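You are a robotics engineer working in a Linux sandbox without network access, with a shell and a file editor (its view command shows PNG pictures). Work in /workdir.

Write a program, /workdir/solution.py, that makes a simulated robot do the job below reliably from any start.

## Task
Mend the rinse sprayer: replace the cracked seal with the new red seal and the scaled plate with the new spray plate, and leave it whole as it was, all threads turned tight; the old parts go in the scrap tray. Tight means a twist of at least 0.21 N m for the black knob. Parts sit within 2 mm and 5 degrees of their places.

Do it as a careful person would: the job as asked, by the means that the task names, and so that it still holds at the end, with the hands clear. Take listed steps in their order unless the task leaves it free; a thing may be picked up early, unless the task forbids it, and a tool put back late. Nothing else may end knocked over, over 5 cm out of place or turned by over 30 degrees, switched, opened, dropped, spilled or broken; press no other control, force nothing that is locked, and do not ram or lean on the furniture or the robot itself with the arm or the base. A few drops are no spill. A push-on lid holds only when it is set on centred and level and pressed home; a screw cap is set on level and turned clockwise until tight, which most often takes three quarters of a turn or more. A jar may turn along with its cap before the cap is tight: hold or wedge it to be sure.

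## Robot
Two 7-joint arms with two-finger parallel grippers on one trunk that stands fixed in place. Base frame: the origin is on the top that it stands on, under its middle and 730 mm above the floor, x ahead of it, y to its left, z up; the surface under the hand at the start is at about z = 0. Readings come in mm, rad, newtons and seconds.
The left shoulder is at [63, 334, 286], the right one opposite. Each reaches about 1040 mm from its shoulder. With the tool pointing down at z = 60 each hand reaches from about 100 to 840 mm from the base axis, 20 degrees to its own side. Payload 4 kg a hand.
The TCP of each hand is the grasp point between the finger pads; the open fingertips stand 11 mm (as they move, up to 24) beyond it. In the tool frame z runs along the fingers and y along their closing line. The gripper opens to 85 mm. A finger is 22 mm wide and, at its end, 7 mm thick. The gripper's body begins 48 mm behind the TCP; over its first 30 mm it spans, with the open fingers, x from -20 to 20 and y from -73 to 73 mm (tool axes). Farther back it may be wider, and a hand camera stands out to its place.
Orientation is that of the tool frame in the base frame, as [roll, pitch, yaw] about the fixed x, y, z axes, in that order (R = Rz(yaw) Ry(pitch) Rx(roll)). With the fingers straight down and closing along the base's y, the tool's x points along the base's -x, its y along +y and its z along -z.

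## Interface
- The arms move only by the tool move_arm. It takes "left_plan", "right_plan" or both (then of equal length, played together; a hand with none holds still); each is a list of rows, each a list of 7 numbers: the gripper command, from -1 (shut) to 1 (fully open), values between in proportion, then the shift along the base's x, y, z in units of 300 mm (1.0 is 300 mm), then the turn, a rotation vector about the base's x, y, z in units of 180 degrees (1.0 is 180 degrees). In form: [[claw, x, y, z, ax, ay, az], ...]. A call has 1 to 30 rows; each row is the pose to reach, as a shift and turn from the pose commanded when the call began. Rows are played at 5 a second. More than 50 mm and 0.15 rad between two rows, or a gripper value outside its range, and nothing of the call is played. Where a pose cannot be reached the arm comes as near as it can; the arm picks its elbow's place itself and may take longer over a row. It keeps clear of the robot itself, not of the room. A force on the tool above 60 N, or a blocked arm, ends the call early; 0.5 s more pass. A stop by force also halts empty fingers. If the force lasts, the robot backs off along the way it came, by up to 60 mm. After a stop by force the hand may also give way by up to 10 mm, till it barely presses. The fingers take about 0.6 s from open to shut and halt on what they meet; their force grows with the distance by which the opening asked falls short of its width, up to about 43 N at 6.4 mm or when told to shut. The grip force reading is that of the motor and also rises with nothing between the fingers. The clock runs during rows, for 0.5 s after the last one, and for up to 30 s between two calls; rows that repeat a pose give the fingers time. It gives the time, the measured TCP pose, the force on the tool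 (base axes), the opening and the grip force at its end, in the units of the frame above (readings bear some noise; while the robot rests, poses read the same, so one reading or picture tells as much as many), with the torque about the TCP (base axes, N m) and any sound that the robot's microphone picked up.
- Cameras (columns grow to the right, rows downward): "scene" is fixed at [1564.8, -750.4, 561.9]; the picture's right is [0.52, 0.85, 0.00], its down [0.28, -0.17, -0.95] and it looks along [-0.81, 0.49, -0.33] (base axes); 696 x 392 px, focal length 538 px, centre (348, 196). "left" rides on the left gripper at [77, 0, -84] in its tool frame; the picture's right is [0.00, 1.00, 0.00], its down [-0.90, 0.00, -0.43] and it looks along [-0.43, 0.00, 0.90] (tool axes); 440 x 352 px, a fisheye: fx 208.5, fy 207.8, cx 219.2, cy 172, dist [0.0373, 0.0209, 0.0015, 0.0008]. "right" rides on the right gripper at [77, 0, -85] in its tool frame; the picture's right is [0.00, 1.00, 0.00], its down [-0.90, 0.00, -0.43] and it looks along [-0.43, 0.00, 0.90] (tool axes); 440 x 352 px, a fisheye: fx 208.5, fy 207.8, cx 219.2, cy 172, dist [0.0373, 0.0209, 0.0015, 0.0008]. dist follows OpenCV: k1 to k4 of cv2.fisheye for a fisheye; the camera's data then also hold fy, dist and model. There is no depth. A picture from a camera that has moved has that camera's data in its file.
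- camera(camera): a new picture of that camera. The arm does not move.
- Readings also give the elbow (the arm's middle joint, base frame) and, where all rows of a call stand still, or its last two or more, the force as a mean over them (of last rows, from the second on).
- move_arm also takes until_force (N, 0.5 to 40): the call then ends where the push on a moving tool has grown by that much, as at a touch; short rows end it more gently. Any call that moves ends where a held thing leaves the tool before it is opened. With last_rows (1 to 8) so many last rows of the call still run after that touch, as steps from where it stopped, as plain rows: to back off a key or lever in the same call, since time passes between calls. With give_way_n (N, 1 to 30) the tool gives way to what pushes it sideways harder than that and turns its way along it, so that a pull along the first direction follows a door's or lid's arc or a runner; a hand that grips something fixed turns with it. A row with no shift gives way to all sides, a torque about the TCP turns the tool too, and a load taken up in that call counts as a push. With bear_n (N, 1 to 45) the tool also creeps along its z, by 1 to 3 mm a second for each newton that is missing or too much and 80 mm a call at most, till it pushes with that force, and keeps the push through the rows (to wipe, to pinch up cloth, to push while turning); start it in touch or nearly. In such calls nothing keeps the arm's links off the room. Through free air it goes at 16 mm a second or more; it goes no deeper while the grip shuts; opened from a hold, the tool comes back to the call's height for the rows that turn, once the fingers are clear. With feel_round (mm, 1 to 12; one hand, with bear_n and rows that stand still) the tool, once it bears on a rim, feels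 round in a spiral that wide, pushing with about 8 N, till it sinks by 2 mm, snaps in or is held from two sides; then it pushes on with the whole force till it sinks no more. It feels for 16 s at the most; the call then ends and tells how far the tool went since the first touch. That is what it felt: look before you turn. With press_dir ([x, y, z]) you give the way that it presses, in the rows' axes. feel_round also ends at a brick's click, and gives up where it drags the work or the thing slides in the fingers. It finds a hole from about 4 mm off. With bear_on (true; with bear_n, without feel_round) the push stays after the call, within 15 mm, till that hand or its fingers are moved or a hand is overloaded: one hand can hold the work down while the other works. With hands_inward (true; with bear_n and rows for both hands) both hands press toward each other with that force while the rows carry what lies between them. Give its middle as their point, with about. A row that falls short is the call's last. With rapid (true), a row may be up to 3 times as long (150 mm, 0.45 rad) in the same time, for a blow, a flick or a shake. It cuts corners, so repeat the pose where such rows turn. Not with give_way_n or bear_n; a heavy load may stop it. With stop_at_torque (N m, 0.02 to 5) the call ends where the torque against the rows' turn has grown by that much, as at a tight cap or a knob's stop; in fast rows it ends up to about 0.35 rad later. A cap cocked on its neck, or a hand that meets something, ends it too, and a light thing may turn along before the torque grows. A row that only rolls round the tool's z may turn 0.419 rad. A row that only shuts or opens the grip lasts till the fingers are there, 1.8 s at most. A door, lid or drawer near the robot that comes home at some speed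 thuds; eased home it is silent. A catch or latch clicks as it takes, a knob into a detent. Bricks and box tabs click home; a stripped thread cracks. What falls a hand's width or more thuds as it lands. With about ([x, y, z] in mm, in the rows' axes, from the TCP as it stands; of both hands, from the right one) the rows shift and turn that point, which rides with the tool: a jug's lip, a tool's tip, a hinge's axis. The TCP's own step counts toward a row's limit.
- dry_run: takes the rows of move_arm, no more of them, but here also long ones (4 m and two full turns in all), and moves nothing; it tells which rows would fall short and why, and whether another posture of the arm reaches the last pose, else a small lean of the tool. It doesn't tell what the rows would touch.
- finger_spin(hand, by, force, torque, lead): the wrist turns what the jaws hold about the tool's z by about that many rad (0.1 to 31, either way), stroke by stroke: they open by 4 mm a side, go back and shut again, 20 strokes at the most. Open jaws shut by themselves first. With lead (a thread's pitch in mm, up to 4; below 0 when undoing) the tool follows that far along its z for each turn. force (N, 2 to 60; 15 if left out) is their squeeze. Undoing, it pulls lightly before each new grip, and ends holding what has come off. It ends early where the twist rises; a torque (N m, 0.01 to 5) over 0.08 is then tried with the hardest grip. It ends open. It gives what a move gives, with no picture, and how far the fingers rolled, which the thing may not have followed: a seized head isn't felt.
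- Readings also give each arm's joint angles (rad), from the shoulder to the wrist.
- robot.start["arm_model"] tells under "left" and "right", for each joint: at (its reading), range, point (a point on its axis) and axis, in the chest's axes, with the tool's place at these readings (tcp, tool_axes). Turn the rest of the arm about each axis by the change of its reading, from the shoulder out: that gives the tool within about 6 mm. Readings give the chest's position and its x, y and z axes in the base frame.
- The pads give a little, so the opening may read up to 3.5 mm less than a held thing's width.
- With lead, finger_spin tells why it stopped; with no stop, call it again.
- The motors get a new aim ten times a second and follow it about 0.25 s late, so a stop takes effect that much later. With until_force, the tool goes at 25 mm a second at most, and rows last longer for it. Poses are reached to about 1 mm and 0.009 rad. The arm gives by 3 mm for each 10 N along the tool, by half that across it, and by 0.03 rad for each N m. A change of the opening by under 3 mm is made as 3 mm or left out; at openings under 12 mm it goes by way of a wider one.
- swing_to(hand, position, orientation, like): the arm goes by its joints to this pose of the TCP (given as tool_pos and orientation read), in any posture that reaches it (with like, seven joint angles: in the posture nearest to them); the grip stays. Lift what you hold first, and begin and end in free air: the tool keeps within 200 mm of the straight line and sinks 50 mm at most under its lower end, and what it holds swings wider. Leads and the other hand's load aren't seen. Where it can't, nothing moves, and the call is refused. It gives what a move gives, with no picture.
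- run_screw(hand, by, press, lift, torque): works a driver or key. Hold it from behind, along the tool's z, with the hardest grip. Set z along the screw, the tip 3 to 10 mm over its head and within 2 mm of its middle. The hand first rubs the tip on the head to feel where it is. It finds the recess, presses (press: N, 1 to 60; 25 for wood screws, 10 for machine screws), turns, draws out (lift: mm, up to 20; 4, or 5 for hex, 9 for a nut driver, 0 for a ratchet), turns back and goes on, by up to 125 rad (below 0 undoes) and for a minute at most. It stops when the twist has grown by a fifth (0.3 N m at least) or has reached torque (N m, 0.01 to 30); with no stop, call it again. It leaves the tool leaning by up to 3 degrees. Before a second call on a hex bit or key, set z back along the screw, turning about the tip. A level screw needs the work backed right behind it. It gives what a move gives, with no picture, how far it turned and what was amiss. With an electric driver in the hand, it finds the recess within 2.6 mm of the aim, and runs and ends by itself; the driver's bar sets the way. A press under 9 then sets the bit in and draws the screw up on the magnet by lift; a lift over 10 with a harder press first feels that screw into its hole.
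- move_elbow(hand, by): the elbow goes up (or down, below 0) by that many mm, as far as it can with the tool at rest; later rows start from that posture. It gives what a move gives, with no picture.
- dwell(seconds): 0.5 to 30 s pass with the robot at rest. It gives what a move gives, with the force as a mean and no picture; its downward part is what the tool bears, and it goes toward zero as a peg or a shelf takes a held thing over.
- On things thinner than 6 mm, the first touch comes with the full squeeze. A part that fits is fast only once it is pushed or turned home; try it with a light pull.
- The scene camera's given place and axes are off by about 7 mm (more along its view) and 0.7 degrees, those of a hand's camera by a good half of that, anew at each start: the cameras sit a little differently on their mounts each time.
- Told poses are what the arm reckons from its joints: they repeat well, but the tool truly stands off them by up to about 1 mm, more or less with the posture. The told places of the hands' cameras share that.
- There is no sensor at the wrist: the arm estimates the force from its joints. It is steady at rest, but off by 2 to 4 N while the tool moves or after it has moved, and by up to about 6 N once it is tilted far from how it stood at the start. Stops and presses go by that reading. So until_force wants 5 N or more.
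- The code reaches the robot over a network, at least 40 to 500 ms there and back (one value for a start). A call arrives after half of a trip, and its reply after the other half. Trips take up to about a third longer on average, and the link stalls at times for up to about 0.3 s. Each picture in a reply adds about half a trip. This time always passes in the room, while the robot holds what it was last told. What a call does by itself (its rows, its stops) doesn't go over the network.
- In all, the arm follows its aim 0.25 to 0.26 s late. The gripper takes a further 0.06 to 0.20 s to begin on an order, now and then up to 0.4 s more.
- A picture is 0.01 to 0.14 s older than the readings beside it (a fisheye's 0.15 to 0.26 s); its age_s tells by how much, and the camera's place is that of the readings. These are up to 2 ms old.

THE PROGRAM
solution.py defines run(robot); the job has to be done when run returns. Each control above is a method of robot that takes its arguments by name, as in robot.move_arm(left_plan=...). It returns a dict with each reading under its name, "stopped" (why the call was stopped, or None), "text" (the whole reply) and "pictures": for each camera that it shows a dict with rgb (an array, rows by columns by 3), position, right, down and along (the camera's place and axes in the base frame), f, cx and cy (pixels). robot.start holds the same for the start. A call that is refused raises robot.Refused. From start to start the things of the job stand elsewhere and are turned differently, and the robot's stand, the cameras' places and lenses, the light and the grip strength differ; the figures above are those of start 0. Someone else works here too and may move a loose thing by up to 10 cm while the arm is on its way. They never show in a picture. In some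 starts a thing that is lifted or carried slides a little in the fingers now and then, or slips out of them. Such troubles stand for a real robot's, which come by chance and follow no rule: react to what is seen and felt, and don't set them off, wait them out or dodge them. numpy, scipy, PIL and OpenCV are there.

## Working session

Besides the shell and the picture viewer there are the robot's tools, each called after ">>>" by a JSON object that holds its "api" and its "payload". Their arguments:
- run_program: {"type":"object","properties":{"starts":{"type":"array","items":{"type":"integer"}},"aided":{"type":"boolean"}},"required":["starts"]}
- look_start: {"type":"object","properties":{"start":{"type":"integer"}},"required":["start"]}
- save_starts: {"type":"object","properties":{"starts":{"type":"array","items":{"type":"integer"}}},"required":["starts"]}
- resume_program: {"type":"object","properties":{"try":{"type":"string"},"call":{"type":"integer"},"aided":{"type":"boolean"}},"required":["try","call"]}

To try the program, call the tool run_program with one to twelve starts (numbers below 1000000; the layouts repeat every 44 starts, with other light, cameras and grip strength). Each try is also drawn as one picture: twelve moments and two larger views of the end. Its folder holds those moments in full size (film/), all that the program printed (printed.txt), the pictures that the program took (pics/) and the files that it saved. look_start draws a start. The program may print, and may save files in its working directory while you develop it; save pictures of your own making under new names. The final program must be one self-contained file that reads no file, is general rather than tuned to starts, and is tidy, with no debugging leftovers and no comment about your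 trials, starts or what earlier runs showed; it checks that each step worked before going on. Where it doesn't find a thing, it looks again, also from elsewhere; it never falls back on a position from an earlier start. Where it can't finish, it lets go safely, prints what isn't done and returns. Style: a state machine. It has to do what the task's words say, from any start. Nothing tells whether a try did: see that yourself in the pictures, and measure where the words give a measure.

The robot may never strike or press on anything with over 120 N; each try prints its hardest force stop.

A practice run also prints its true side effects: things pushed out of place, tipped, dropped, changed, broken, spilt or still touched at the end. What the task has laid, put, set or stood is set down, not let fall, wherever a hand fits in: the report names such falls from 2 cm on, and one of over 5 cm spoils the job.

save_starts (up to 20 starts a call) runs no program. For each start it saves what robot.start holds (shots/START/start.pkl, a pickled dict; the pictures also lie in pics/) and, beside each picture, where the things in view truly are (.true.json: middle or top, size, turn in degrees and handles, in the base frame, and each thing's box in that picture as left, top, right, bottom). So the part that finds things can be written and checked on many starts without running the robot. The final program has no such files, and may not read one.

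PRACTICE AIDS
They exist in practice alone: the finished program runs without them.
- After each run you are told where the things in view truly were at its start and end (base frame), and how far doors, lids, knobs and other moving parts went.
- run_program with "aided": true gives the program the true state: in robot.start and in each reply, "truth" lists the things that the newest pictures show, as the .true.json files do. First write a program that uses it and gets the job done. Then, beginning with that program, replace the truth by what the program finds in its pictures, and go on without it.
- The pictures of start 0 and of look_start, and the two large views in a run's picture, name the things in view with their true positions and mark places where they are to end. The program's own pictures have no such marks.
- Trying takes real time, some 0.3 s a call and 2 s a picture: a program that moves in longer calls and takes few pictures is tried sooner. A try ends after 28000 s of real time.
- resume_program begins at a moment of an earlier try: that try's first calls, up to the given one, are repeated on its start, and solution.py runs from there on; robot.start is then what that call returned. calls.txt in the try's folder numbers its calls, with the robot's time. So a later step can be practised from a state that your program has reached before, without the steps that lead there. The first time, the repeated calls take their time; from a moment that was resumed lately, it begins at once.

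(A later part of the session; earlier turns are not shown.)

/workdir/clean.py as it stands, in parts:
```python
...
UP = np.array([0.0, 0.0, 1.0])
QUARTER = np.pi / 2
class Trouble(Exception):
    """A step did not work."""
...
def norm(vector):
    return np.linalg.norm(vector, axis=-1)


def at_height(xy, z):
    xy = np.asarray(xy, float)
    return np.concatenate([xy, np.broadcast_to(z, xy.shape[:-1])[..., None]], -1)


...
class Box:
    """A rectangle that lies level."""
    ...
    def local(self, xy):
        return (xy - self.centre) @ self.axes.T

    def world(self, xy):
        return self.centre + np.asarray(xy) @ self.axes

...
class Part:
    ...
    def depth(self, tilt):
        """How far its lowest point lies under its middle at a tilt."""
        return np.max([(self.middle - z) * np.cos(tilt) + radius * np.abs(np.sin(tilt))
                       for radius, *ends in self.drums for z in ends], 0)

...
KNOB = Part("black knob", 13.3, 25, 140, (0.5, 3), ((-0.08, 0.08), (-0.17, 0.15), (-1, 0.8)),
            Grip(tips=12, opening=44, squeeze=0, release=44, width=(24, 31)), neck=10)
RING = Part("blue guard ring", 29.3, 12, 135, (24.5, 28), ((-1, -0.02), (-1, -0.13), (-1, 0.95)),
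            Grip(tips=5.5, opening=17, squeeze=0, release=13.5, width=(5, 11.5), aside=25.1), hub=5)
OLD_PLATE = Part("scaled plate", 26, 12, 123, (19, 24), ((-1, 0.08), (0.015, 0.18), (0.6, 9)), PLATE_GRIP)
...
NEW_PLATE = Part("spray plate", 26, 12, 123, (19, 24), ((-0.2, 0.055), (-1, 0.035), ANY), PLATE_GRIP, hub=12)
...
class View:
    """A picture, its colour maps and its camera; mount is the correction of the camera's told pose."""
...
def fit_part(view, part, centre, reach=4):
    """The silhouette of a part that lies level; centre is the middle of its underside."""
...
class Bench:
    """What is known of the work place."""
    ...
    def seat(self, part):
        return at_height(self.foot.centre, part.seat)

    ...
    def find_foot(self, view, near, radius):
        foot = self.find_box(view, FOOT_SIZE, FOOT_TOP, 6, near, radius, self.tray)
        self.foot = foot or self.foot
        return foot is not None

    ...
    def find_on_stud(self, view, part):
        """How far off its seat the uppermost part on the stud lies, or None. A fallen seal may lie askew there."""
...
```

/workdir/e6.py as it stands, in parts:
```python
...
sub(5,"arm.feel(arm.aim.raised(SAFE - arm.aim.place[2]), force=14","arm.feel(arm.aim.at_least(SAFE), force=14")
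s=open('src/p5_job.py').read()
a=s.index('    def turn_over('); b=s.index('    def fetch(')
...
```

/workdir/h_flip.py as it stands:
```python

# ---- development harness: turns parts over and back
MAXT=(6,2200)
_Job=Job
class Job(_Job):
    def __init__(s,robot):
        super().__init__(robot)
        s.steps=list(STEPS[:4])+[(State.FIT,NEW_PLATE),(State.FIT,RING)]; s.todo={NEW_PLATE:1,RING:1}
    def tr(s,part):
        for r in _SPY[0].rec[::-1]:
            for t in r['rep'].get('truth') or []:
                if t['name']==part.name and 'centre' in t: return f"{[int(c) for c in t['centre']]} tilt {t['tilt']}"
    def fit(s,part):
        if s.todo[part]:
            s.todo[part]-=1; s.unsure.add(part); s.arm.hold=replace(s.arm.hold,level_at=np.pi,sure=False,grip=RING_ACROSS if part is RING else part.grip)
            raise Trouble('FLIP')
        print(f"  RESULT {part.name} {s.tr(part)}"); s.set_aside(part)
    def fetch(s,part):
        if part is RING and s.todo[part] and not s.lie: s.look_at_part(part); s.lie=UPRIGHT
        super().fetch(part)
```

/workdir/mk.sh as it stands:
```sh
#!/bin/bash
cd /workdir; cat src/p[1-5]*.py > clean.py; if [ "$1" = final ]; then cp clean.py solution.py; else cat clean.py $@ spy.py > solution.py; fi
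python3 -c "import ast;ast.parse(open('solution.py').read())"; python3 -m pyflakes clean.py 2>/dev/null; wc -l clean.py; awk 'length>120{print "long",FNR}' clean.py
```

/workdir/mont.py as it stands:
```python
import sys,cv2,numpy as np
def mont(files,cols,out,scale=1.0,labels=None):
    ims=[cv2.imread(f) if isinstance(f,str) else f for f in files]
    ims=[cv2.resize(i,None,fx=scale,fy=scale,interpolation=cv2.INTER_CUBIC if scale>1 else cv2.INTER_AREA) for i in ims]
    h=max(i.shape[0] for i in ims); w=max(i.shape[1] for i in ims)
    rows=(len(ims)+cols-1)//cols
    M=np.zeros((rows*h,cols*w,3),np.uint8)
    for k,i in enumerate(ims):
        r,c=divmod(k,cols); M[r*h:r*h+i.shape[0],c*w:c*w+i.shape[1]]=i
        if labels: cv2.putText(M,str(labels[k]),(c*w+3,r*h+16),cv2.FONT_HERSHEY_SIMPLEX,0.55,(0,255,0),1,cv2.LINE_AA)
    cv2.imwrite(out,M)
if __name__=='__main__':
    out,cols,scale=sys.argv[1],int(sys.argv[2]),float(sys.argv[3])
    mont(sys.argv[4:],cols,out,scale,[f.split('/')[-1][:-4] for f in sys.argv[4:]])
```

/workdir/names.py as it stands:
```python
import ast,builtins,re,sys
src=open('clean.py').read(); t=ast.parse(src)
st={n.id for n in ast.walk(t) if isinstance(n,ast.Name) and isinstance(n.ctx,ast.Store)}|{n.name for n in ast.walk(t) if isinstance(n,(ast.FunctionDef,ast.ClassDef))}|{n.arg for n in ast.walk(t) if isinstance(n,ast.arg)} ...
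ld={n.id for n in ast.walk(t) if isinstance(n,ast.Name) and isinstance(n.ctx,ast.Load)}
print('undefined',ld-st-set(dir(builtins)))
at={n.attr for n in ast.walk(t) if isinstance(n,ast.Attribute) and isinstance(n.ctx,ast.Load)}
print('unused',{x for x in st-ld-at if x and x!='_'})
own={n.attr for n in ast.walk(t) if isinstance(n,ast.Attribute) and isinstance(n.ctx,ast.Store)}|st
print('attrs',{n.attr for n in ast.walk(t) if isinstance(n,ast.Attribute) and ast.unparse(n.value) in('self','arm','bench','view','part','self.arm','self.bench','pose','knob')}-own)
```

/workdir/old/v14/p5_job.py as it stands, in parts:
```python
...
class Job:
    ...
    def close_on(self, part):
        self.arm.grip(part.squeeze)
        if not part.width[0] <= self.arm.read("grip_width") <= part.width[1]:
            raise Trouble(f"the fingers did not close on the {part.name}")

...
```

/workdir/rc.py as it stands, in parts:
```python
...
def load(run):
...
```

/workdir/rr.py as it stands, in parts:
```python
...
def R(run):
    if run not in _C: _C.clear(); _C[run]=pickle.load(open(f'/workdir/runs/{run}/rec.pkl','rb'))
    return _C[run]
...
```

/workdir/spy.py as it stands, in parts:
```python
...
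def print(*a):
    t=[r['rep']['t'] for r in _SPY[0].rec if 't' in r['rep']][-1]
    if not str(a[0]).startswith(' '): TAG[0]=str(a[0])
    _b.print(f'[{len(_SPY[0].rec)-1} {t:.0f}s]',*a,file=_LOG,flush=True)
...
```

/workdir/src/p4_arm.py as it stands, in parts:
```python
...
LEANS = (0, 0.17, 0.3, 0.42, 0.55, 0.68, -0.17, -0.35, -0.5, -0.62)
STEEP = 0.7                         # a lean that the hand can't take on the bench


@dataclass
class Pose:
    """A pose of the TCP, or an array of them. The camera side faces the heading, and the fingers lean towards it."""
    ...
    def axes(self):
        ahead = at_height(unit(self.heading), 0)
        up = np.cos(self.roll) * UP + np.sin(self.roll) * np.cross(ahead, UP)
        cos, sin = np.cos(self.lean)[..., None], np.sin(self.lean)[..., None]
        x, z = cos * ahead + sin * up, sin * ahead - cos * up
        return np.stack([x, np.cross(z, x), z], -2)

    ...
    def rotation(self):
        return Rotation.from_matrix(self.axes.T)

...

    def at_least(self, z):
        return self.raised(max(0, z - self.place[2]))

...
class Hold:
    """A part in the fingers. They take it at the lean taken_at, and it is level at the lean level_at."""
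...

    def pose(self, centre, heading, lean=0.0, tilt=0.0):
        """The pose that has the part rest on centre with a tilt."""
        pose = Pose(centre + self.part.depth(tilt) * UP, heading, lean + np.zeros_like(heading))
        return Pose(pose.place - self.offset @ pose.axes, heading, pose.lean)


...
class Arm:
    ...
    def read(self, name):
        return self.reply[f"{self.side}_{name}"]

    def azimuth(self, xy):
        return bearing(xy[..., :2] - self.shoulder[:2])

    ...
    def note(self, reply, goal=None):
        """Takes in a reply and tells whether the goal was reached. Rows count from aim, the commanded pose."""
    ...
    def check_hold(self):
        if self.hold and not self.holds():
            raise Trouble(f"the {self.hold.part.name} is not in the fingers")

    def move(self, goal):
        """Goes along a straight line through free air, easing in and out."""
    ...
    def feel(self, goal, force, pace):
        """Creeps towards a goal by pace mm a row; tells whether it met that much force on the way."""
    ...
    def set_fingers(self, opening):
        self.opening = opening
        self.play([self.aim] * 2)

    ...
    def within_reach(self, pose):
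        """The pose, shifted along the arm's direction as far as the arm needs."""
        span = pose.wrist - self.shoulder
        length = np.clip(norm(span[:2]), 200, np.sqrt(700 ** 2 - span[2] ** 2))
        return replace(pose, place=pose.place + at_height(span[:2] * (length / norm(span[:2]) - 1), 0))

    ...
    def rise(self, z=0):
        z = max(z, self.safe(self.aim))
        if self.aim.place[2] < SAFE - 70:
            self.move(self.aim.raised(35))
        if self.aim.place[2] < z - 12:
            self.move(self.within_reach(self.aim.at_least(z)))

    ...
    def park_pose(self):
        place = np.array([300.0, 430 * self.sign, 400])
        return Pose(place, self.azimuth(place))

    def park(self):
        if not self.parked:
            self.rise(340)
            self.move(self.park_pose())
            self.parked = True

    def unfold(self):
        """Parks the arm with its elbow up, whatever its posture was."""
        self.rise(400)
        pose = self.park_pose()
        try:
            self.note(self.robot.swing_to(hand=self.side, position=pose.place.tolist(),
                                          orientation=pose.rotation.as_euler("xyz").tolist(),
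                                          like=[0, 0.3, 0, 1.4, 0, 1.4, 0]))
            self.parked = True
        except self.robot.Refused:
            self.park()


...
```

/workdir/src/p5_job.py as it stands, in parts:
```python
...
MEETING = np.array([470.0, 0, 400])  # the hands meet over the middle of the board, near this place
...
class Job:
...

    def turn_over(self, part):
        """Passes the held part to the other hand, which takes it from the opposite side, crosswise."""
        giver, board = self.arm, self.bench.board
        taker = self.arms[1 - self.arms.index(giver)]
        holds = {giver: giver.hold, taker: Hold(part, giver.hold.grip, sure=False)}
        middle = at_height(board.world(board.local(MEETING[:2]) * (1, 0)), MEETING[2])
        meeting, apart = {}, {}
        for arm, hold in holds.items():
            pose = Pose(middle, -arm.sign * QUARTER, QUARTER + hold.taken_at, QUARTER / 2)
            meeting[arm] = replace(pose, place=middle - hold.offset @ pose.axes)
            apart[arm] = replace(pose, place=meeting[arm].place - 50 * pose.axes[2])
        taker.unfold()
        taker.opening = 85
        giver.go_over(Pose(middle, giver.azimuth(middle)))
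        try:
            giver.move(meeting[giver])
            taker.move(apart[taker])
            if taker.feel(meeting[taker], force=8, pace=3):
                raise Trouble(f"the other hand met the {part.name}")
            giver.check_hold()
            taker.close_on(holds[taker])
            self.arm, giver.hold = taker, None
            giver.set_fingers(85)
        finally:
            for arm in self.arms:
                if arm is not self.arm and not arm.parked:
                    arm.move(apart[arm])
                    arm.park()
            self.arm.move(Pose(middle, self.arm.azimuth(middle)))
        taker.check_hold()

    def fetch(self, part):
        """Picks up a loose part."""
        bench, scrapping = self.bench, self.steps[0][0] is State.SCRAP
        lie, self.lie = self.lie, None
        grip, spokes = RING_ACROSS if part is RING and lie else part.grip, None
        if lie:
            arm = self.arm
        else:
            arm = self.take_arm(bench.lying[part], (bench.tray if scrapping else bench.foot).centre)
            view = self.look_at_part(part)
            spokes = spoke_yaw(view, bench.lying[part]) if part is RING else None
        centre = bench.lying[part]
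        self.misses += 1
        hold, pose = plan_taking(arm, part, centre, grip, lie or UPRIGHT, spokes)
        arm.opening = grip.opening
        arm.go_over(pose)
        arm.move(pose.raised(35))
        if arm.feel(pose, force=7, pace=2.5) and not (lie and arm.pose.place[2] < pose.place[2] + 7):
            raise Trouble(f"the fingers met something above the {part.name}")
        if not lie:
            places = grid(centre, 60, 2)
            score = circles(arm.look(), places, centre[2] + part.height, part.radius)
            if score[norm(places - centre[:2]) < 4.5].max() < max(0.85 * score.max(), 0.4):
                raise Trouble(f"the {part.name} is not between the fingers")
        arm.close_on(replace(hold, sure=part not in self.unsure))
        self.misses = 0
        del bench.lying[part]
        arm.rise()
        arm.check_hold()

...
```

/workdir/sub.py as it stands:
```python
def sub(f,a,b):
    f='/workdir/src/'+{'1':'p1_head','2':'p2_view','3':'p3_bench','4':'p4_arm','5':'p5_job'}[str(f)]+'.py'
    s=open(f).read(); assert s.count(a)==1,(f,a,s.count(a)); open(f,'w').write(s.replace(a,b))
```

>>> {"api": "run_program", "payload": {"starts": [264,265,266,267], "aided": true}}

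```text
start 264: the program ran to its end; ended at 442 s after 118 calls; force stops 0; side effects: spray plate is still touched; picture: runs/023_start264/film.png
truly, at the start (base frame, mm): rinse sprayer middle [655.0, -242.0, 85.0], turned -11.0 degrees; red seal middle [854.0, -109.0, 13.0], turned 71.0 degrees; spray plate middle [688.0, -120.0, 14.0], turned -89.0 degrees; blue guard ring middle [655.0, -242.0, 141.0], turned -11.0 degrees; black knob middle [655.0, -242.0, 152.0], turned -11.0 degrees; cracked seal middle [655.0, -242.0, 118.0], turned -11.0 degrees; scaled plate middle [655.0, -242.0, 129.0], turned -11.0 degrees; scrap tray top [310.0, -200.0, 12.0], turned 0.0 degrees; sprayer leaflet middle [576.0, 146.0, 133.0], turned 16.0 degrees; scrap tray middle [310.0, -200.0, 21.0], turned 0.0 degrees; yellow prep board middle [610.0, -200.0, 4.0], turned 0.0 degrees
truly, at the end (base frame, mm): rinse sprayer middle [655.0, -242.0, 85.0], turned -11.0 degrees; red seal middle [854.0, -109.0, 13.0], turned 71.0 degrees; spray plate middle [418.0, -98.0, 371.0], turned -176.0 degrees; blue guard ring middle [488.0, -266.0, 14.0], turned -26.0 degrees; black knob middle [512.0, -121.0, 21.0], turned 2.0 degrees; cracked seal middle [655.0, -242.0, 118.0], turned -11.0 degrees; scaled plate middle [655.0, -242.0, 129.0], turned -11.0 degrees; scrap tray top [310.0, -200.0, 12.0], turned 0.0 degrees; scrap tray middle [310.0, -200.0, 21.0], turned 0.0 degrees; sprayer leaflet middle [576.0, 146.0, 133.0], turned 16.0 degrees; yellow prep board middle [610.0, -200.0, 4.0], turned 0.0 degrees
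[118 442s]  ABORT too many troubles

start 265: the program ran to its end; ended at 835 s after 256 calls; force stops 0; side effects: spray guard is still touched; picture: runs/023_start265/film.png
truly, at the start (base frame, mm): rinse sprayer middle [630.0, 267.0, 85.0], turned -148.0 degrees; red seal middle [588.0, 109.0, 13.0], turned -179.0 degrees; spray plate middle [429.0, 148.0, 14.0], turned 47.0 degrees; blue guard ring middle [630.0, 267.0, 141.0], turned -148.0 degrees; black knob middle [630.0, 267.0, 152.0], turned -148.0 degrees; cracked seal middle [630.0, 267.0, 118.0], turned -148.0 degrees; scaled plate middle [630.0, 267.0, 129.0], turned -148.0 degrees; scrap tray top [890.0, 200.0, 12.0], turned -180.0 degrees; sprayer leaflet middle [525.0, -133.0, 133.0], turned 171.0 degrees; yellow prep board middle [590.0, 200.0, 4.0], turned -180.0 degrees
truly, at the end (base frame, mm): rinse sprayer middle [630.0, 267.0, 85.0], turned -148.0 degrees; red seal middle [588.0, 109.0, 13.0], turned -179.0 degrees; spray plate middle [493.0, 174.0, 14.0], turned 53.0 degrees; blue guard ring middle [467.0, 195.0, 381.0], turned -167.0 degrees; black knob middle [445.0, 271.0, 21.0], turned -158.0 degrees; cracked seal middle [630.0, 268.0, 118.0], turned -148.0 degrees; scaled plate middle [630.0, 268.0, 129.0], turned -148.0 degrees; scrap tray top [890.0, 200.0, 12.0], turned -180.0 degrees; yellow prep board middle [590.0, 200.0, 4.0], turned -180.0 degrees
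[256 835s]  ABORT too many troubles

start 266: the program ran to its end; ended at 993 s after 302 calls; force stops 0; side effects: spray guard is still touched; picture: runs/023_start266/film.png
truly, at the start (base frame, mm): rinse sprayer middle [426.0, 36.0, 85.0], turned 103.0 degrees; red seal middle [586.0, 273.0, 13.0], turned 63.0 degrees; spray plate middle [424.0, 169.0, 14.0], turned 99.0 degrees; blue guard ring middle [426.0, 36.0, 141.0], turned 103.0 degrees; black knob middle [426.0, 36.0, 152.0], turned 103.0 degrees; cracked seal middle [426.0, 36.0, 118.0], turned 103.0 degrees; scaled plate middle [426.0, 36.0, 129.0], turned 103.0 degrees; scrap tray top [500.0, -290.0, 12.0], turned 90.0 degrees; sprayer leaflet middle [177.0, -16.0, 133.0], turned 91.0 degrees; yellow prep board middle [500.0, 10.0, 4.0], turned 90.0 degrees; scrap tray middle [500.0, -290.0, 21.0], turned 90.0 degrees
truly, at the end (base frame, mm): rinse sprayer middle [426.0, 36.0, 85.0], turned 103.0 degrees; red seal middle [586.0, 273.0, 13.0], turned 63.0 degrees; spray plate middle [436.0, 207.0, 14.0], turned 62.0 degrees; blue guard ring middle [517.0, 6.0, 390.0], turned 86.0 degrees; black knob middle [556.0, 86.0, 21.0], turned -57.0 degrees; cracked seal middle [426.0, 36.0, 118.0], turned 104.0 degrees; scaled plate middle [426.0, 36.0, 129.0], turned 104.0 degrees; scrap tray top [500.0, -290.0, 12.0], turned 90.0 degrees; yellow prep board middle [500.0, 10.0, 4.0], turned 90.0 degrees
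truly, parts that move: brown carton back bottom flap turns from 90 (shut) to 0 (open) degrees: 0 at the start, 0 to 0 on the way, 0 at the end; brown carton front bottom flap turns from 90 (shut) to 0 (open) degrees: 0 at the start, 0 to 0 on the way, 0 at the end; brown carton left bottom flap turns from 90 (shut) to 0 (open) degrees: 0 at the start, 0 to 0 on the way, 0 at the end
[302 992s]  ABORT too many troubles

start 267: the program ran to its end; ended at 459 s after 121 calls; force stops 0; side effects: spray plate is still touched; picture: runs/023_start267/film.png
truly, at the start (base frame, mm): rinse sprayer middle [519.0, 54.0, 85.0], turned 27.0 degrees; red seal middle [715.0, 94.0, 13.0], turned -7.0 degrees; spray plate middle [440.0, 185.0, 14.0], turned -26.0 degrees; blue guard ring middle [519.0, 54.0, 141.0], turned 27.0 degrees; black knob middle [519.0, 54.0, 152.0], turned 27.0 degrees; cracked seal middle [519.0, 54.0, 118.0], turned 27.0 degrees; scaled plate middle [519.0, 54.0, 129.0], turned 27.0 degrees; scrap tray top [301.0, -113.0, 12.0], turned 45.0 degrees; sprayer leaflet middle [288.0, 296.0, 133.0], turned 44.0 degrees; yellow prep board middle [515.0, 98.0, 4.0], turned 45.0 degrees; scrap tray middle [301.0, -113.0, 21.0], turned 45.0 degrees
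truly, at the end (base frame, mm): rinse sprayer middle [519.0, 54.0, 85.0], turned 27.0 degrees; red seal middle [715.0, 94.0, 13.0], turned -7.0 degrees; spray plate middle [389.0, 61.0, 280.0], turned 99.0 degrees; blue guard ring middle [395.0, 20.0, 14.0], turned 41.0 degrees; black knob middle [344.0, 71.0, 21.0], turned 45.0 degrees; cracked seal middle [519.0, 54.0, 118.0], turned 27.0 degrees; scaled plate middle [519.0, 54.0, 129.0], turned 27.0 degrees; scrap tray top [301.0, -113.0, 12.0], turned 45.0 degrees; yellow prep board middle [515.0, 98.0, 4.0], turned 45.0 degrees; sprayer leaflet middle [288.0, 296.0, 133.0], turned 44.0 degrees; scrap tray middle [301.0, -113.0, 21.0], turned 45.0 degrees
[121 458s]  ABORT too many troubles
```

```bash
cd /workdir; for s in 264 265 266 267; do grep -A26 -m1 FLIP runs/023_start$s/log.txt | cut -c1-170 | sed 's/ [0-9]*s\]/]/' | tr '\n' ';' | sed 's/  */ /g'; echo; echo; done
```

```text
[73] FLIP;[74] turn over: spray plate;[92] the left arm falls short of its goal;[92] set aside: spray plate;[100] the left arm falls short of its goal;[100] set aside: spray plate;[106] the left arm falls short of its goal;[106] set aside: spray plate;[112] the left arm falls short of its goal;[112] set aside: spray plate;[118] the left arm falls short of its goal;[118] ABORT too many troubles;

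[72] FLIP;[73] turn over: spray plate;[91] the right arm falls short of its goal;[91] set aside: spray plate;[98] examine: spray plate;[115] fetch: spray plate;[121] turn over: spray plate;[139] the right arm falls short of its goal;[139] set aside: spray plate;[146] examine: spray plate;[162] fetch: spray plate;[171] fit: spray plate;[171] RESULT spray plate [468, 152, 188] tilt 0;[182] fetch: blue guard ring;[190] fit: blue guard ring;[190] FLIP;[191] turn over: blue guard ring;[209] the right arm falls short of its goal;[209] set aside: blue guard ring;[216] examine: blue guard ring;[232] fetch: blue guard ring;[238] turn over: blue guard ring;[256] the right arm falls short of its goal;[256] ABORT too many troubles;

[90] FLIP;[91] turn over: spray plate;[105] set aside: spray plate;[112] examine: spray plate;[128] fetch: spray plate;[133] the fingers did not close on the spray plate;[135] examine: spray plate;[143] the spray plate is not where it seemed to be;[143] search: spray plate;[152] examine: spray plate;[166] fetch: spray plate;[172] turn over: spray plate;[190] the left arm falls short of its goal;[190] set aside: spray plate;[198] examine: spray plate;[213] fetch: spray plate;[222] fit: spray plate;[222] RESULT spray plate [434, 207, 188] tilt 0;[233] fetch: blue guard ring;[241] fit: blue guard ring;[241] FLIP;[242] turn over: blue guard ring;[256] set aside: blue guard ring;[263] examine: blue guard ring;[278] fetch: blue guard ring;[284] turn over: blue guard ring;[302] the left arm falls short of its goal;

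[101] FLIP;[102] turn over: spray plate;[113] the left arm was stopped: stopped in row 4 (left hand): the arm was blocked; the commanded pose is now the measured one;[113] set aside: spray plate;[119] the right arm falls short of its goal;[119] set aside: spray plate;[120] the right arm was stopped: stopped in row 10 (left hand): the arm was blocked (hand on the other arm); the commanded pose is now the measured one;[120] set aside: spray plate;[121] the right arm was stopped: stopped in row 6 (left hand): the arm was blocked (hand on the other arm); the commanded pose is now the measured one;[121] ABORT too many troubles;
```

```bash
cd /workdir && cat rj.py | head -20; python3 rj.py 023_start264 76 94 | cut -c1-170; echo; python3 rj.py 023_start265 76 94 | cut -c1-170; echo; python3 rj.py 023_start267 104 121 | cut -c1-170; python3 - <<'EOF'
from rr import R
for run,i in (('023_start264',89),('023_start265',88),('023_start266',186)):
    r=R(run)[i]; print({k:v for k,v in r['rep'].items() if 'reach' in k or k=='stopped'})
EOF
```

```text
from rr import *
run=sys.argv[1]; rec=R(run)
for i in range(int(sys.argv[2]),int(sys.argv[3])+1):
    r=rec[i]; rep=r['rep']; h=side(r)
    if h+'_tool_pos' not in rep: continue
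    from scipy.spatial.transform import Rotation
    M=Rotation.from_euler('xyz',rep[h+'_orientation']).as_matrix(); x,y,z=M.T
    ex=[f"{k}:{v}" for k,v in rep.items() if 'reach' in k or 'short' in k or 'itself' in k]
    T=''.join(f" |{[int(c) for c in t['centre']]}t{t['tilt']}" for t in rep.get('truth') or [] if 'centre' in t and any(n in t['name'] for n in sys.argv[4:]))
    print(f"{i} {r['name'][:4]} {h[0]} p{[round(c) for c in rep[h+'_tool_pos']]} h{np.arctan2(y[0],-y[1]):.2f} l{np.arctan2(x[2],-z[2]):.2f} q{[round(q,1) for q in rep[h+'_joint angles']]} e{[round(c) for c in rep[h+'_elbow']]} w{rep[h+'_grip_width']:.0f}{T} {(rep['stopped'] or '')[15:95]} {' '.join(ex)[:110]}".replace(', ',','))
76 move r p[470,-194,400] h0.32 l0.01 q[0.3,0.3,-0.1,1.2,0.0,1.6,-0.0] e[175,-306,690] w51  
77 move r p[470,-202,400] h0.94 l0.78 q[-0.3,0.2,0.0,1.7,-0.9,1.4,1.3] e[121,-352,702] w51  
78 move r p[470,-210,400] h1.58 l1.58 q[-0.5,0.6,-0.1,1.8,-1.2,1.8,1.7] e[271,-446,631] w51  
79 move l p[385,152,400] h-0.59 l0.79 q[0.2,-0.4,-0.4,2.2,0.2,0.6,-0.0] e[-107,362,671] w85  
80 move l p[469,-126,401] h-1.57 l1.57 q[0.5,0.6,0.3,1.9,1.2,-1.5,0.1] e[265,218,636] w85  
81 move l p[470,-176,400] h-1.57 l1.57 q[0.6,0.6,0.2,1.8,1.2,-1.4,0.0] e[265,198,629] w85  
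82 move l p[469,-176,400] h-1.58 l1.57 q[0.6,0.6,0.2,1.8,1.2,-1.4,0.0] e[264,198,629] w50  
83 move r p[470,-210,400] h1.58 l1.58 q[-0.5,0.6,-0.1,1.8,-1.2,1.8,1.7] e[272,-446,630] w85  
84 move r p[469,-261,400] h1.58 l1.58 q[-0.7,0.7,-0.2,1.7,-1.1,1.8,1.6] e[258,-495,619] w85  
85 move r p[385,-346,400] h0.59 l0.79 q[-0.9,-0.0,-0.0,1.9,-0.8,1.5,1.4] e[46,-323,706] w85  
86 move r p[300,-430,400] h-0.39 l-0.00 q[-0.9,-0.1,-0.5,1.7,-0.1,1.6,0.1] e[21,-286,703] w85  
87 move l p[470,-191,400] h-0.98 l0.18 q[1.0,0.9,0.9,0.1,2.4,-2.0,-3.0] e[250,49,536] w50  left hand out of reach,approached as far as the arm can:row 23 (row 23: the arm
88 move l p[470,-191,399] h-0.98 l0.18 q[1.0,0.9,0.9,0.0,2.3,-2.0,-3.0] e[263,52,528] w50  left hand out of reach,approached as far as the arm can:row 2 (row 2: joint 4,7
89 move l p[470,-191,400] h-0.98 l0.18 q[1.0,0.9,0.9,0.0,2.3,-2.0,-3.0] e[262,52,528] w50  left hand out of reach,approached as far as the arm can:row 2 (row 2: joint 4,7
90 move l p[470,-191,400] h-0.98 l0.18 q[1.0,0.9,0.9,0.0,2.3,-2.0,-3.0] e[263,52,528] w50  left hand out of reach,approached as far as the arm can:row 2 (row 2: joint 4,7
91 move l p[470,-191,400] h-0.98 l0.18 q[1.0,0.9,0.9,0.0,2.3,-2.0,-3.0] e[263,52,528] w50  left hand out of reach,approached as far as the arm can:row 2 (row 2: joint 4,7
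92 move l p[470,-191,400] h-0.98 l0.18 q[1.0,0.9,0.9,0.0,2.3,-2.0,-3.0] e[263,52,528] w50  left hand out of reach,approached as far as the arm can:row 2 (row 2: joint 4,7
93 move l p[416,-109,230] h-0.89 l0.00 q[1.3,0.8,1.0,1.2,2.5,-1.5,-2.7] e[136,32,573] w50  

76 move l p[471,207,400] h-0.94 l0.79 q[0.6,-0.2,0.5,2.1,-0.5,0.5,1.4] e[-22,391,694] w52  
77 move l p[471,215,400] h-1.57 l1.57 q[1.9,-1.2,1.7,1.8,-0.5,1.0,2.6] e[208,690,447] w52  
78 move r p[386,-149,399] h0.59 l0.78 q[0.1,-0.3,0.1,2.1,-0.9,0.9,0.9] e[-52,-343,691] w85  
79 move r p[471,131,400] h1.57 l1.57 q[0.3,0.6,-0.1,1.8,-1.8,1.3,1.7] e[281,-263,638] w85  
80 move r p[471,181,399] h1.57 l1.57 q[0.4,0.6,-0.1,1.8,-1.9,1.2,1.7] e[288,-240,628] w85  
81 move r p[472,180,400] h1.57 l1.57 q[0.4,0.6,-0.1,1.8,-1.9,1.2,1.7] e[287,-241,629] w52  
82 move l p[471,215,400] h-1.57 l1.57 q[1.9,-1.2,1.7,1.8,-0.5,1.0,2.6] e[208,690,447] w85  
83 move l p[470,266,400] h-1.57 l1.57 q[1.9,-1.2,1.7,1.7,-0.4,1.2,2.5] e[185,700,444] w85  
84 move l p[386,348,400] h-0.59 l0.78 q[-0.1,-0.5,0.3,2.2,-0.5,0.7,1.4] e[-141,317,656] w85  
85 move l p[300,430,400] h0.39 l-0.00 q[-0.9,-0.1,-0.4,1.7,-0.0,1.6,0.1] e[18,291,703] w85  
86 move r p[471,194,400] h0.99 l0.21 q[0.9,0.9,0.4,0.0,-0.6,2.0,0.1] e[290,-75,529] w52  right hand out of reach,approached as far as the arm can:row 23 (row 23: joint 4 
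87 move r p[470,194,399] h0.99 l0.20 q[0.9,1.0,0.4,0.0,-0.6,2.0,0.1] e[289,-74,528] w52  right hand out of reach,approached as far as the arm can:row 2 (row 2: joint 4 at
88 move r p[469,193,398] h0.99 l0.20 q[0.9,0.9,0.4,0.0,-0.5,2.0,0.1] e[288,-73,529] w52  right hand out of reach,approached as far as the arm can:row 2 (row 2: joint 4 at
89 move r p[469,193,398] h0.99 l0.20 q[0.9,0.9,0.4,0.0,-0.5,2.0,0.1] e[288,-73,529] w52  right hand out of reach,approached as far as the arm can:row 2 (row 2: joint 4 at
90 move r p[468,192,397] h0.98 l0.19 q[0.9,0.9,0.4,0.1,-0.5,2.0,0.1] e[284,-73,533] w52  right hand out of reach,approached as far as the arm can:row 2 (row 2: joint 4 at
91 move r p[468,192,396] h0.98 l0.19 q[0.9,1.0,0.4,0.0,-0.5,2.0,0.1] e[287,-72,528] w52  right hand out of reach,approached as far as the arm can:row 2 (row 2: joint 4 at
92 move r p[419,91,230] h0.86 l-0.00 q[1.1,0.7,0.5,1.2,-0.3,1.3,0.2] e[177,-94,614] w52  
94 move r p[469,150,230] h0.87 l0.00 q[1.0,0.9,0.5,0.8,-0.4,1.5,0.2] e[231,-55,555] w52  

104 move l p[439,31,399] h-0.67 l0.00 q[0.3,0.5,-0.7,1.0,0.3,1.7,-0.2] e[245,275,660] w51  
105 move l p[440,40,400] h-1.12 l0.78 q[0.1,-0.1,-0.4,2.0,-0.5,0.5,1.1] e[7,344,703] w51  
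106 move l p[440,48,400] h-1.57 l1.57 q[2.3,-1.5,1.3,2.1,0.2,0.4,1.9] e[332,647,340] w51  
107 move r p[370,-233,400] h0.59 l0.78 q[0.0,-0.3,0.4,2.1,-0.8,1.2,1.1] e[-56,-338,690] w85  
108 move r p[440,-36,400] h1.57 l1.57 q[0.2,0.5,0.3,2.0,-1.6,1.7,1.7] e[259,-301,655] w85  
109 move r p[439,14,400] h1.57 l1.58 q[0.3,0.5,0.2,2.0,-1.7,1.6,1.7] e[256,-282,655] w85  
110 move r p[439,14,400] h1.57 l1.57 q[0.3,0.5,0.2,2.0,-1.7,1.6,1.7] e[256,-282,655] w51  
111 move l p[440,48,400] h-1.57 l1.57 q[2.3,-1.5,1.3,2.1,0.2,0.4,1.9] e[332,647,339] w85  
112 move l p[438,99,400] h-1.57 l1.57 q[2.1,-1.5,1.3,2.0,0.2,0.5,1.9] e[295,677,322] w85  
113 move l p[432,98,399] h-1.55 l1.54 q[2.1,-1.5,1.3,2.1,0.2,0.5,1.9] e[283,683,341] w85 4 (left hand): the arm was blocked; the commanded pose is now the measured one 
114 move r p[383,-19,400] h1.57 l0.20 q[0.1,0.9,-1.1,0.8,-0.0,2.1,0.4] e[386,-305,551] w51  right hand out of reach,approached as far as the arm can:row 15 (row 15: joint
115 move r p[383,-19,401] h1.57 l0.20 q[0.1,0.9,-1.1,0.8,-0.0,2.1,0.4] e[386,-305,551] w51  right hand out of reach,approached as far as the arm can:row 1 (row 1: joint 6
116 move r p[383,-19,400] h1.57 l0.20 q[0.1,0.9,-1.1,0.8,-0.0,2.1,0.4] e[386,-305,551] w51  right hand out of reach,approached as far as the arm can:row 1 (row 1: joint 6
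117 move r p[384,-20,401] h1.56 l0.20 q[0.1,0.9,-1.1,0.8,-0.0,2.0,0.4] e[385,-307,552] w51  right hand out of reach,approached as far as the arm can:row 1 (row 1: joint 6
118 move r p[384,-20,402] h1.57 l0.21 q[0.1,0.9,-1.1,0.8,-0.0,2.1,0.4] e[385,-307,552] w51  right hand out of reach,approached as far as the arm can:row 1 (row 1: joint 6
119 move r p[384,-21,402] h1.57 l0.21 q[0.1,0.9,-1.1,0.8,-0.0,2.1,0.4] e[385,-307,552] w51  right hand out of reach,approached as far as the arm can:row 1 (row 1: joint 6
120 move r p[393,37,322] h1.25 l0.21 q[0.1,0.7,-1.0,1.3,0.1,1.4,0.3] e[311,-324,623] w51 10 (left hand): the arm was blocked (hand on the other arm); the commanded pose  
121 move r p[390,56,296] h1.12 l0.22 q[0.1,0.6,-0.9,1.4,0.2,1.2,0.1] e[276,-309,646] w51 6 (left hand): the arm was blocked (hand on the other arm); the commanded pose i 
{'stopped': None, 'left hand out of reach, approached as far as the arm can': 'row 2 (row 2: joint 4, 7 at its end (1 is at the shoulder); short by 1.0 mm and 0.105 rad)'}
{'stopped': None, 'right hand out of reach, approached as far as the arm can': 'row 2 (row 2: joint 4 at its end (1 is at the shoulder); short by 3.0 mm and 0.105 rad)'}
{'stopped': None, 'left hand out of reach, approached as far as the arm can': 'row 9 (row 9: joint 1 at its end (1 is at the shoulder); short by 1.0 mm and 0.07 rad)'}
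```

```bash
cd /workdir && cat > e7.py <<'EOF'
from sub import sub
sub(4,'''STEEP = 0.7                         # a lean that the hand can't take on the bench
''','''STEEP = 0.7                         # a lean that the hand can't take on the bench
ELBOW_UP, HAND_INWARD = [0, 0.3, 0, 1.4, 0, 1.4, 0], [0, 0.6, 0, 1.8, -1.5, 1.6, 0.9]  # postures
''')
sub(4,'''    def at_least(self, z):
''','''    def backed(self, by):
        return replace(self, place=self.place - by * self.axes[2])

    def at_least(self, z):
''')
sub(4,'''    def unfold(self):
        """Parks the arm with its elbow up, whatever its posture was."""
        self.rise(400)
        pose = self.park_pose()
        try:
            self.note(self.robot.swing_to(hand=self.side, position=pose.place.tolist(),
                                          orientation=pose.rotation.as_euler("xyz").tolist(),
                                          like=[0, 0.3, 0, 1.4, 0, 1.4, 0]))
            self.parked = True
''','''    def swing(self, pose, posture=ELBOW_UP):
        """Goes by the joints, high over the bench, to a pose in about the given posture."""
        self.rise(400)
        self.parked = False
        self.note(self.robot.swing_to(hand=self.side, position=pose.place.tolist(),
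                                      orientation=pose.rotation.as_euler("xyz").tolist(), like=posture))

    def unfold(self):
        """Parks the arm with its elbow up, whatever its posture was."""
        try:
            self.swing(self.park_pose())
            self.parked = True
''')
s=open('src/p5_job.py').read()
a=s.index('    def turn_over('); b=s.index('    def fetch(')
s=s[:a]+'''    def turn_over(self, part):
        """Passes the held part to the other hand, which takes it from the opposite side, crosswise."""
        giver, board = self.arm, self.bench.board
        taker = idle = self.arms[1 - self.arms.index(giver)]
        middle = at_height(board.world(board.local(MEETING[:2]) * (1, 0)), MEETING[2])
        hold = Hold(part, giver.hold.grip, sure=False)
        giving = giver.hold.around(Pose(middle, -giver.sign * QUARTER, QUARTER + giver.hold.taken_at,
                                        -giver.sign * QUARTER / 2))
        taking = hold.around(Pose(middle, taker.sign * QUARTER, -QUARTER, -taker.sign * QUARTER / 2))
        taker.park()
        taker.set_fingers(85)
        try:
            giver.swing(giving, HAND_INWARD)
            giver.check_hold()
            taker.swing(taking.backed(70), HAND_INWARD)
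            if taker.feel(replace(taker.aim, place=taking.place + giver.pose.place - giving.place), force=8, pace=3):
                raise Trouble(f"the other hand met the {part.name}")
            giver.check_hold()
            taker.close_on(hold)
            self.arm, idle, giver.hold = taker, giver, None
            giver.set_fingers(85)
        finally:
            if not idle.parked:
                idle.move(idle.aim.backed(70))
                idle.unfold()
            self.arm.swing(self.arm.within_reach(Pose(middle - 50 * UP, self.arm.azimuth(middle))))
        taker.check_hold()

'''+s[b:]
open('src/p5_job.py','w').write(s)
sub(4,'''    def pose(self, centre, heading, lean=0.0, tilt=0.0):
        """The pose that has the part rest on centre with a tilt."""
        pose = Pose(centre + self.part.depth(tilt) * UP, heading, lean + np.zeros_like(heading))
        return Pose(pose.place - self.offset @ pose.axes, heading, pose.lean)
''','''    def around(self, pose):
        """A pose, shifted so that the part's middle takes the TCP's place."""
        return replace(pose, place=pose.place - self.offset @ pose.axes)

    def pose(self, centre, heading, lean=0.0, tilt=0.0):
        """The pose that has the part rest on centre with a tilt."""
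        return self.around(Pose(centre + self.part.depth(tilt) * UP, heading, lean + np.zeros_like(heading)))
''')
EOF
python3 e7.py; ./mk.sh h_flip.py; python3 names.py | head -1
```

```text
1474 clean.py
undefined set()
```

```bash
cd /workdir && cat > t_os2.py <<'EOF'
exec(open('clean.py').read())
import glob,pickle,collections,sys
res=collections.defaultdict(list)
P={'blue guard ring':RING,'scaled plate':OLD_PLATE,'spray plate':NEW_PLATE,'black knob':KNOB}
for f in sorted(glob.glob('runs/021*/rec.pkl')+glob.glob('runs/018*/rec.pkl')+glob.glob('runs/019*/rec.pkl')):
    rec=pickle.load(open(f,'rb')); run=f.split('/')[1]; b=Bench(); b.board=Box(np.array([500.,0]),0,(3000,3000))
    for i,r in enumerate(rec):
        if r['name']!='camera' or not r['tag'].startswith(('lift off','fit','search')): continue
        p=P.get(r['tag'].split(': ')[1])
        if not p or p is KNOB: continue
        c=r['kw']['camera']; v=View(r['rep']['pictures'][c],rec[0]['mounts'][c])
        if not 280<v.place[2]<300 or not b.find_foot(v,v.place[:2],12): continue
        held=[q['rep'][c+'_gripper_force'] for q in rec[:i] if c+'_gripper_force' in q['rep']][-1]>1
        if held or b.find_on_stud(v,p) is None: continue
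        o=fit_part(v,p,b.seat(p)); t=[t for t in r['rep'].get('truth') or [] if t['name']==p.name and 'centre' in t]
        ok=not t or (t[0]['tilt']<5 and abs(t[0]['centre'][2]-p.seat-6)<3)
        if ok: res[p.name].append((norm(o.centre-b.foot.centre),o.support,o.growth))
        else: print(run,i,p.name,np.round(t[0]['centre']-at_height(b.foot.centre,0)),t[0]['tilt'],'off %.1f sup %.2f gr %.1f'%(norm(o.centre-b.foot.centre),o.support,o.growth))
for k,v in res.items(): print(k,len(v),np.round(np.percentile(v,[0,5,50,95,100],axis=0).T,2).tolist())
EOF
python3 t_os2.py 2>&1 | tail -40; python3 rr.py pics 3 021_start262:466 021_start263:77 021_start260:491 021_start261:491,571 021_start262:100
```

```text
021_start261 94 scaled plate [  9.  -9. 149.] 62 off 2.8 sup 0.37 gr -0.0
021_start261 96 scaled plate [  9.  -8. 149.] 62 off 2.6 sup 0.40 gr -0.2
021_start261 353 blue guard ring [  9.   4. 161.] 48 off 1.7 sup 0.24 gr 3.1
021_start261 355 blue guard ring [  9.   4. 161.] 48 off 1.8 sup 0.23 gr 3.0
021_start262 469 blue guard ring [  3.   9. 161.] 48 off 0.7 sup 0.20 gr 3.0
021_start262 471 blue guard ring [  3.   8. 161.] 48 off 0.7 sup 0.23 gr 3.0
021_start262 476 blue guard ring [  3.   8. 161.] 49 off 0.6 sup 0.18 gr 2.8
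021_start262 481 blue guard ring [  3.   7. 161.] 49 off 0.7 sup 0.21 gr 2.9
021_start262 486 blue guard ring [  3.   7. 161.] 49 off 0.3 sup 0.20 gr 2.8
021_start262 491 blue guard ring [  3.   7. 161.] 50 off 0.3 sup 0.22 gr 2.9
021_start262 496 blue guard ring [  2.   5. 161.] 50 off 4.1 sup 0.14 gr 0.7
021_start262 501 blue guard ring [  1.   4. 161.] 47 off 3.1 sup 0.18 gr 2.6
021_start262 506 blue guard ring [  2.   3. 161.] 47 off 3.0 sup 0.13 gr 1.7
021_start262 511 blue guard ring [ -0.   4. 161.] 47 off 3.4 sup 0.20 gr 2.5
021_start262 516 blue guard ring [  2.   4. 161.] 48 off 3.3 sup 0.14 gr 1.2
021_start262 521 blue guard ring [  0.   4. 161.] 47 off 3.4 sup 0.21 gr 2.4
021_start262 526 blue guard ring [  2.   4. 161.] 48 off 3.4 sup 0.14 gr 1.4
021_start262 531 blue guard ring [  0.   5. 161.] 48 off 4.2 sup 0.19 gr 2.3
021_start262 536 blue guard ring [  2.   4. 161.] 48 off 3.6 sup 0.19 gr 1.7
021_start262 541 blue guard ring [  2.   2. 161.] 43 off 2.6 sup 0.22 gr 2.0
021_start262 546 blue guard ring [  1.   4. 161.] 45 off 2.4 sup 0.17 gr 2.6
021_start262 551 blue guard ring [  2.   4. 161.] 45 off 2.9 sup 0.19 gr 1.7
021_start262 556 blue guard ring [  2.   4. 161.] 45 off 3.0 sup 0.22 gr 1.7
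021_start262 561 blue guard ring [  2.   4. 161.] 45 off 3.2 sup 0.24 gr 1.9
021_start265 294 blue guard ring [ -5.   8. 161.] 48 off 1.5 sup 0.22 gr 2.4
021_start265 296 blue guard ring [ -6.   8. 161.] 48 off 1.6 sup 0.23 gr 2.5
blue guard ring 47 [[0.02, 0.07, 0.44, 1.02, 1.18], [0.82, 0.85, 0.91, 0.96, 0.97], [-0.64, -0.53, -0.3, -0.06, 0.04]]
scaled plate 39 [[0.01, 0.07, 0.3, 0.84, 0.89], [0.87, 0.88, 0.98, 1.0, 1.0], [-0.66, -0.49, -0.32, -0.13, -0.05]]
spray plate 24 [[0.08, 0.13, 0.68, 3.18, 3.68], [0.13, 0.14, 0.35, 0.51, 0.52], [-0.56, -0.5, 0.1, 2.65, 2.74]]
```

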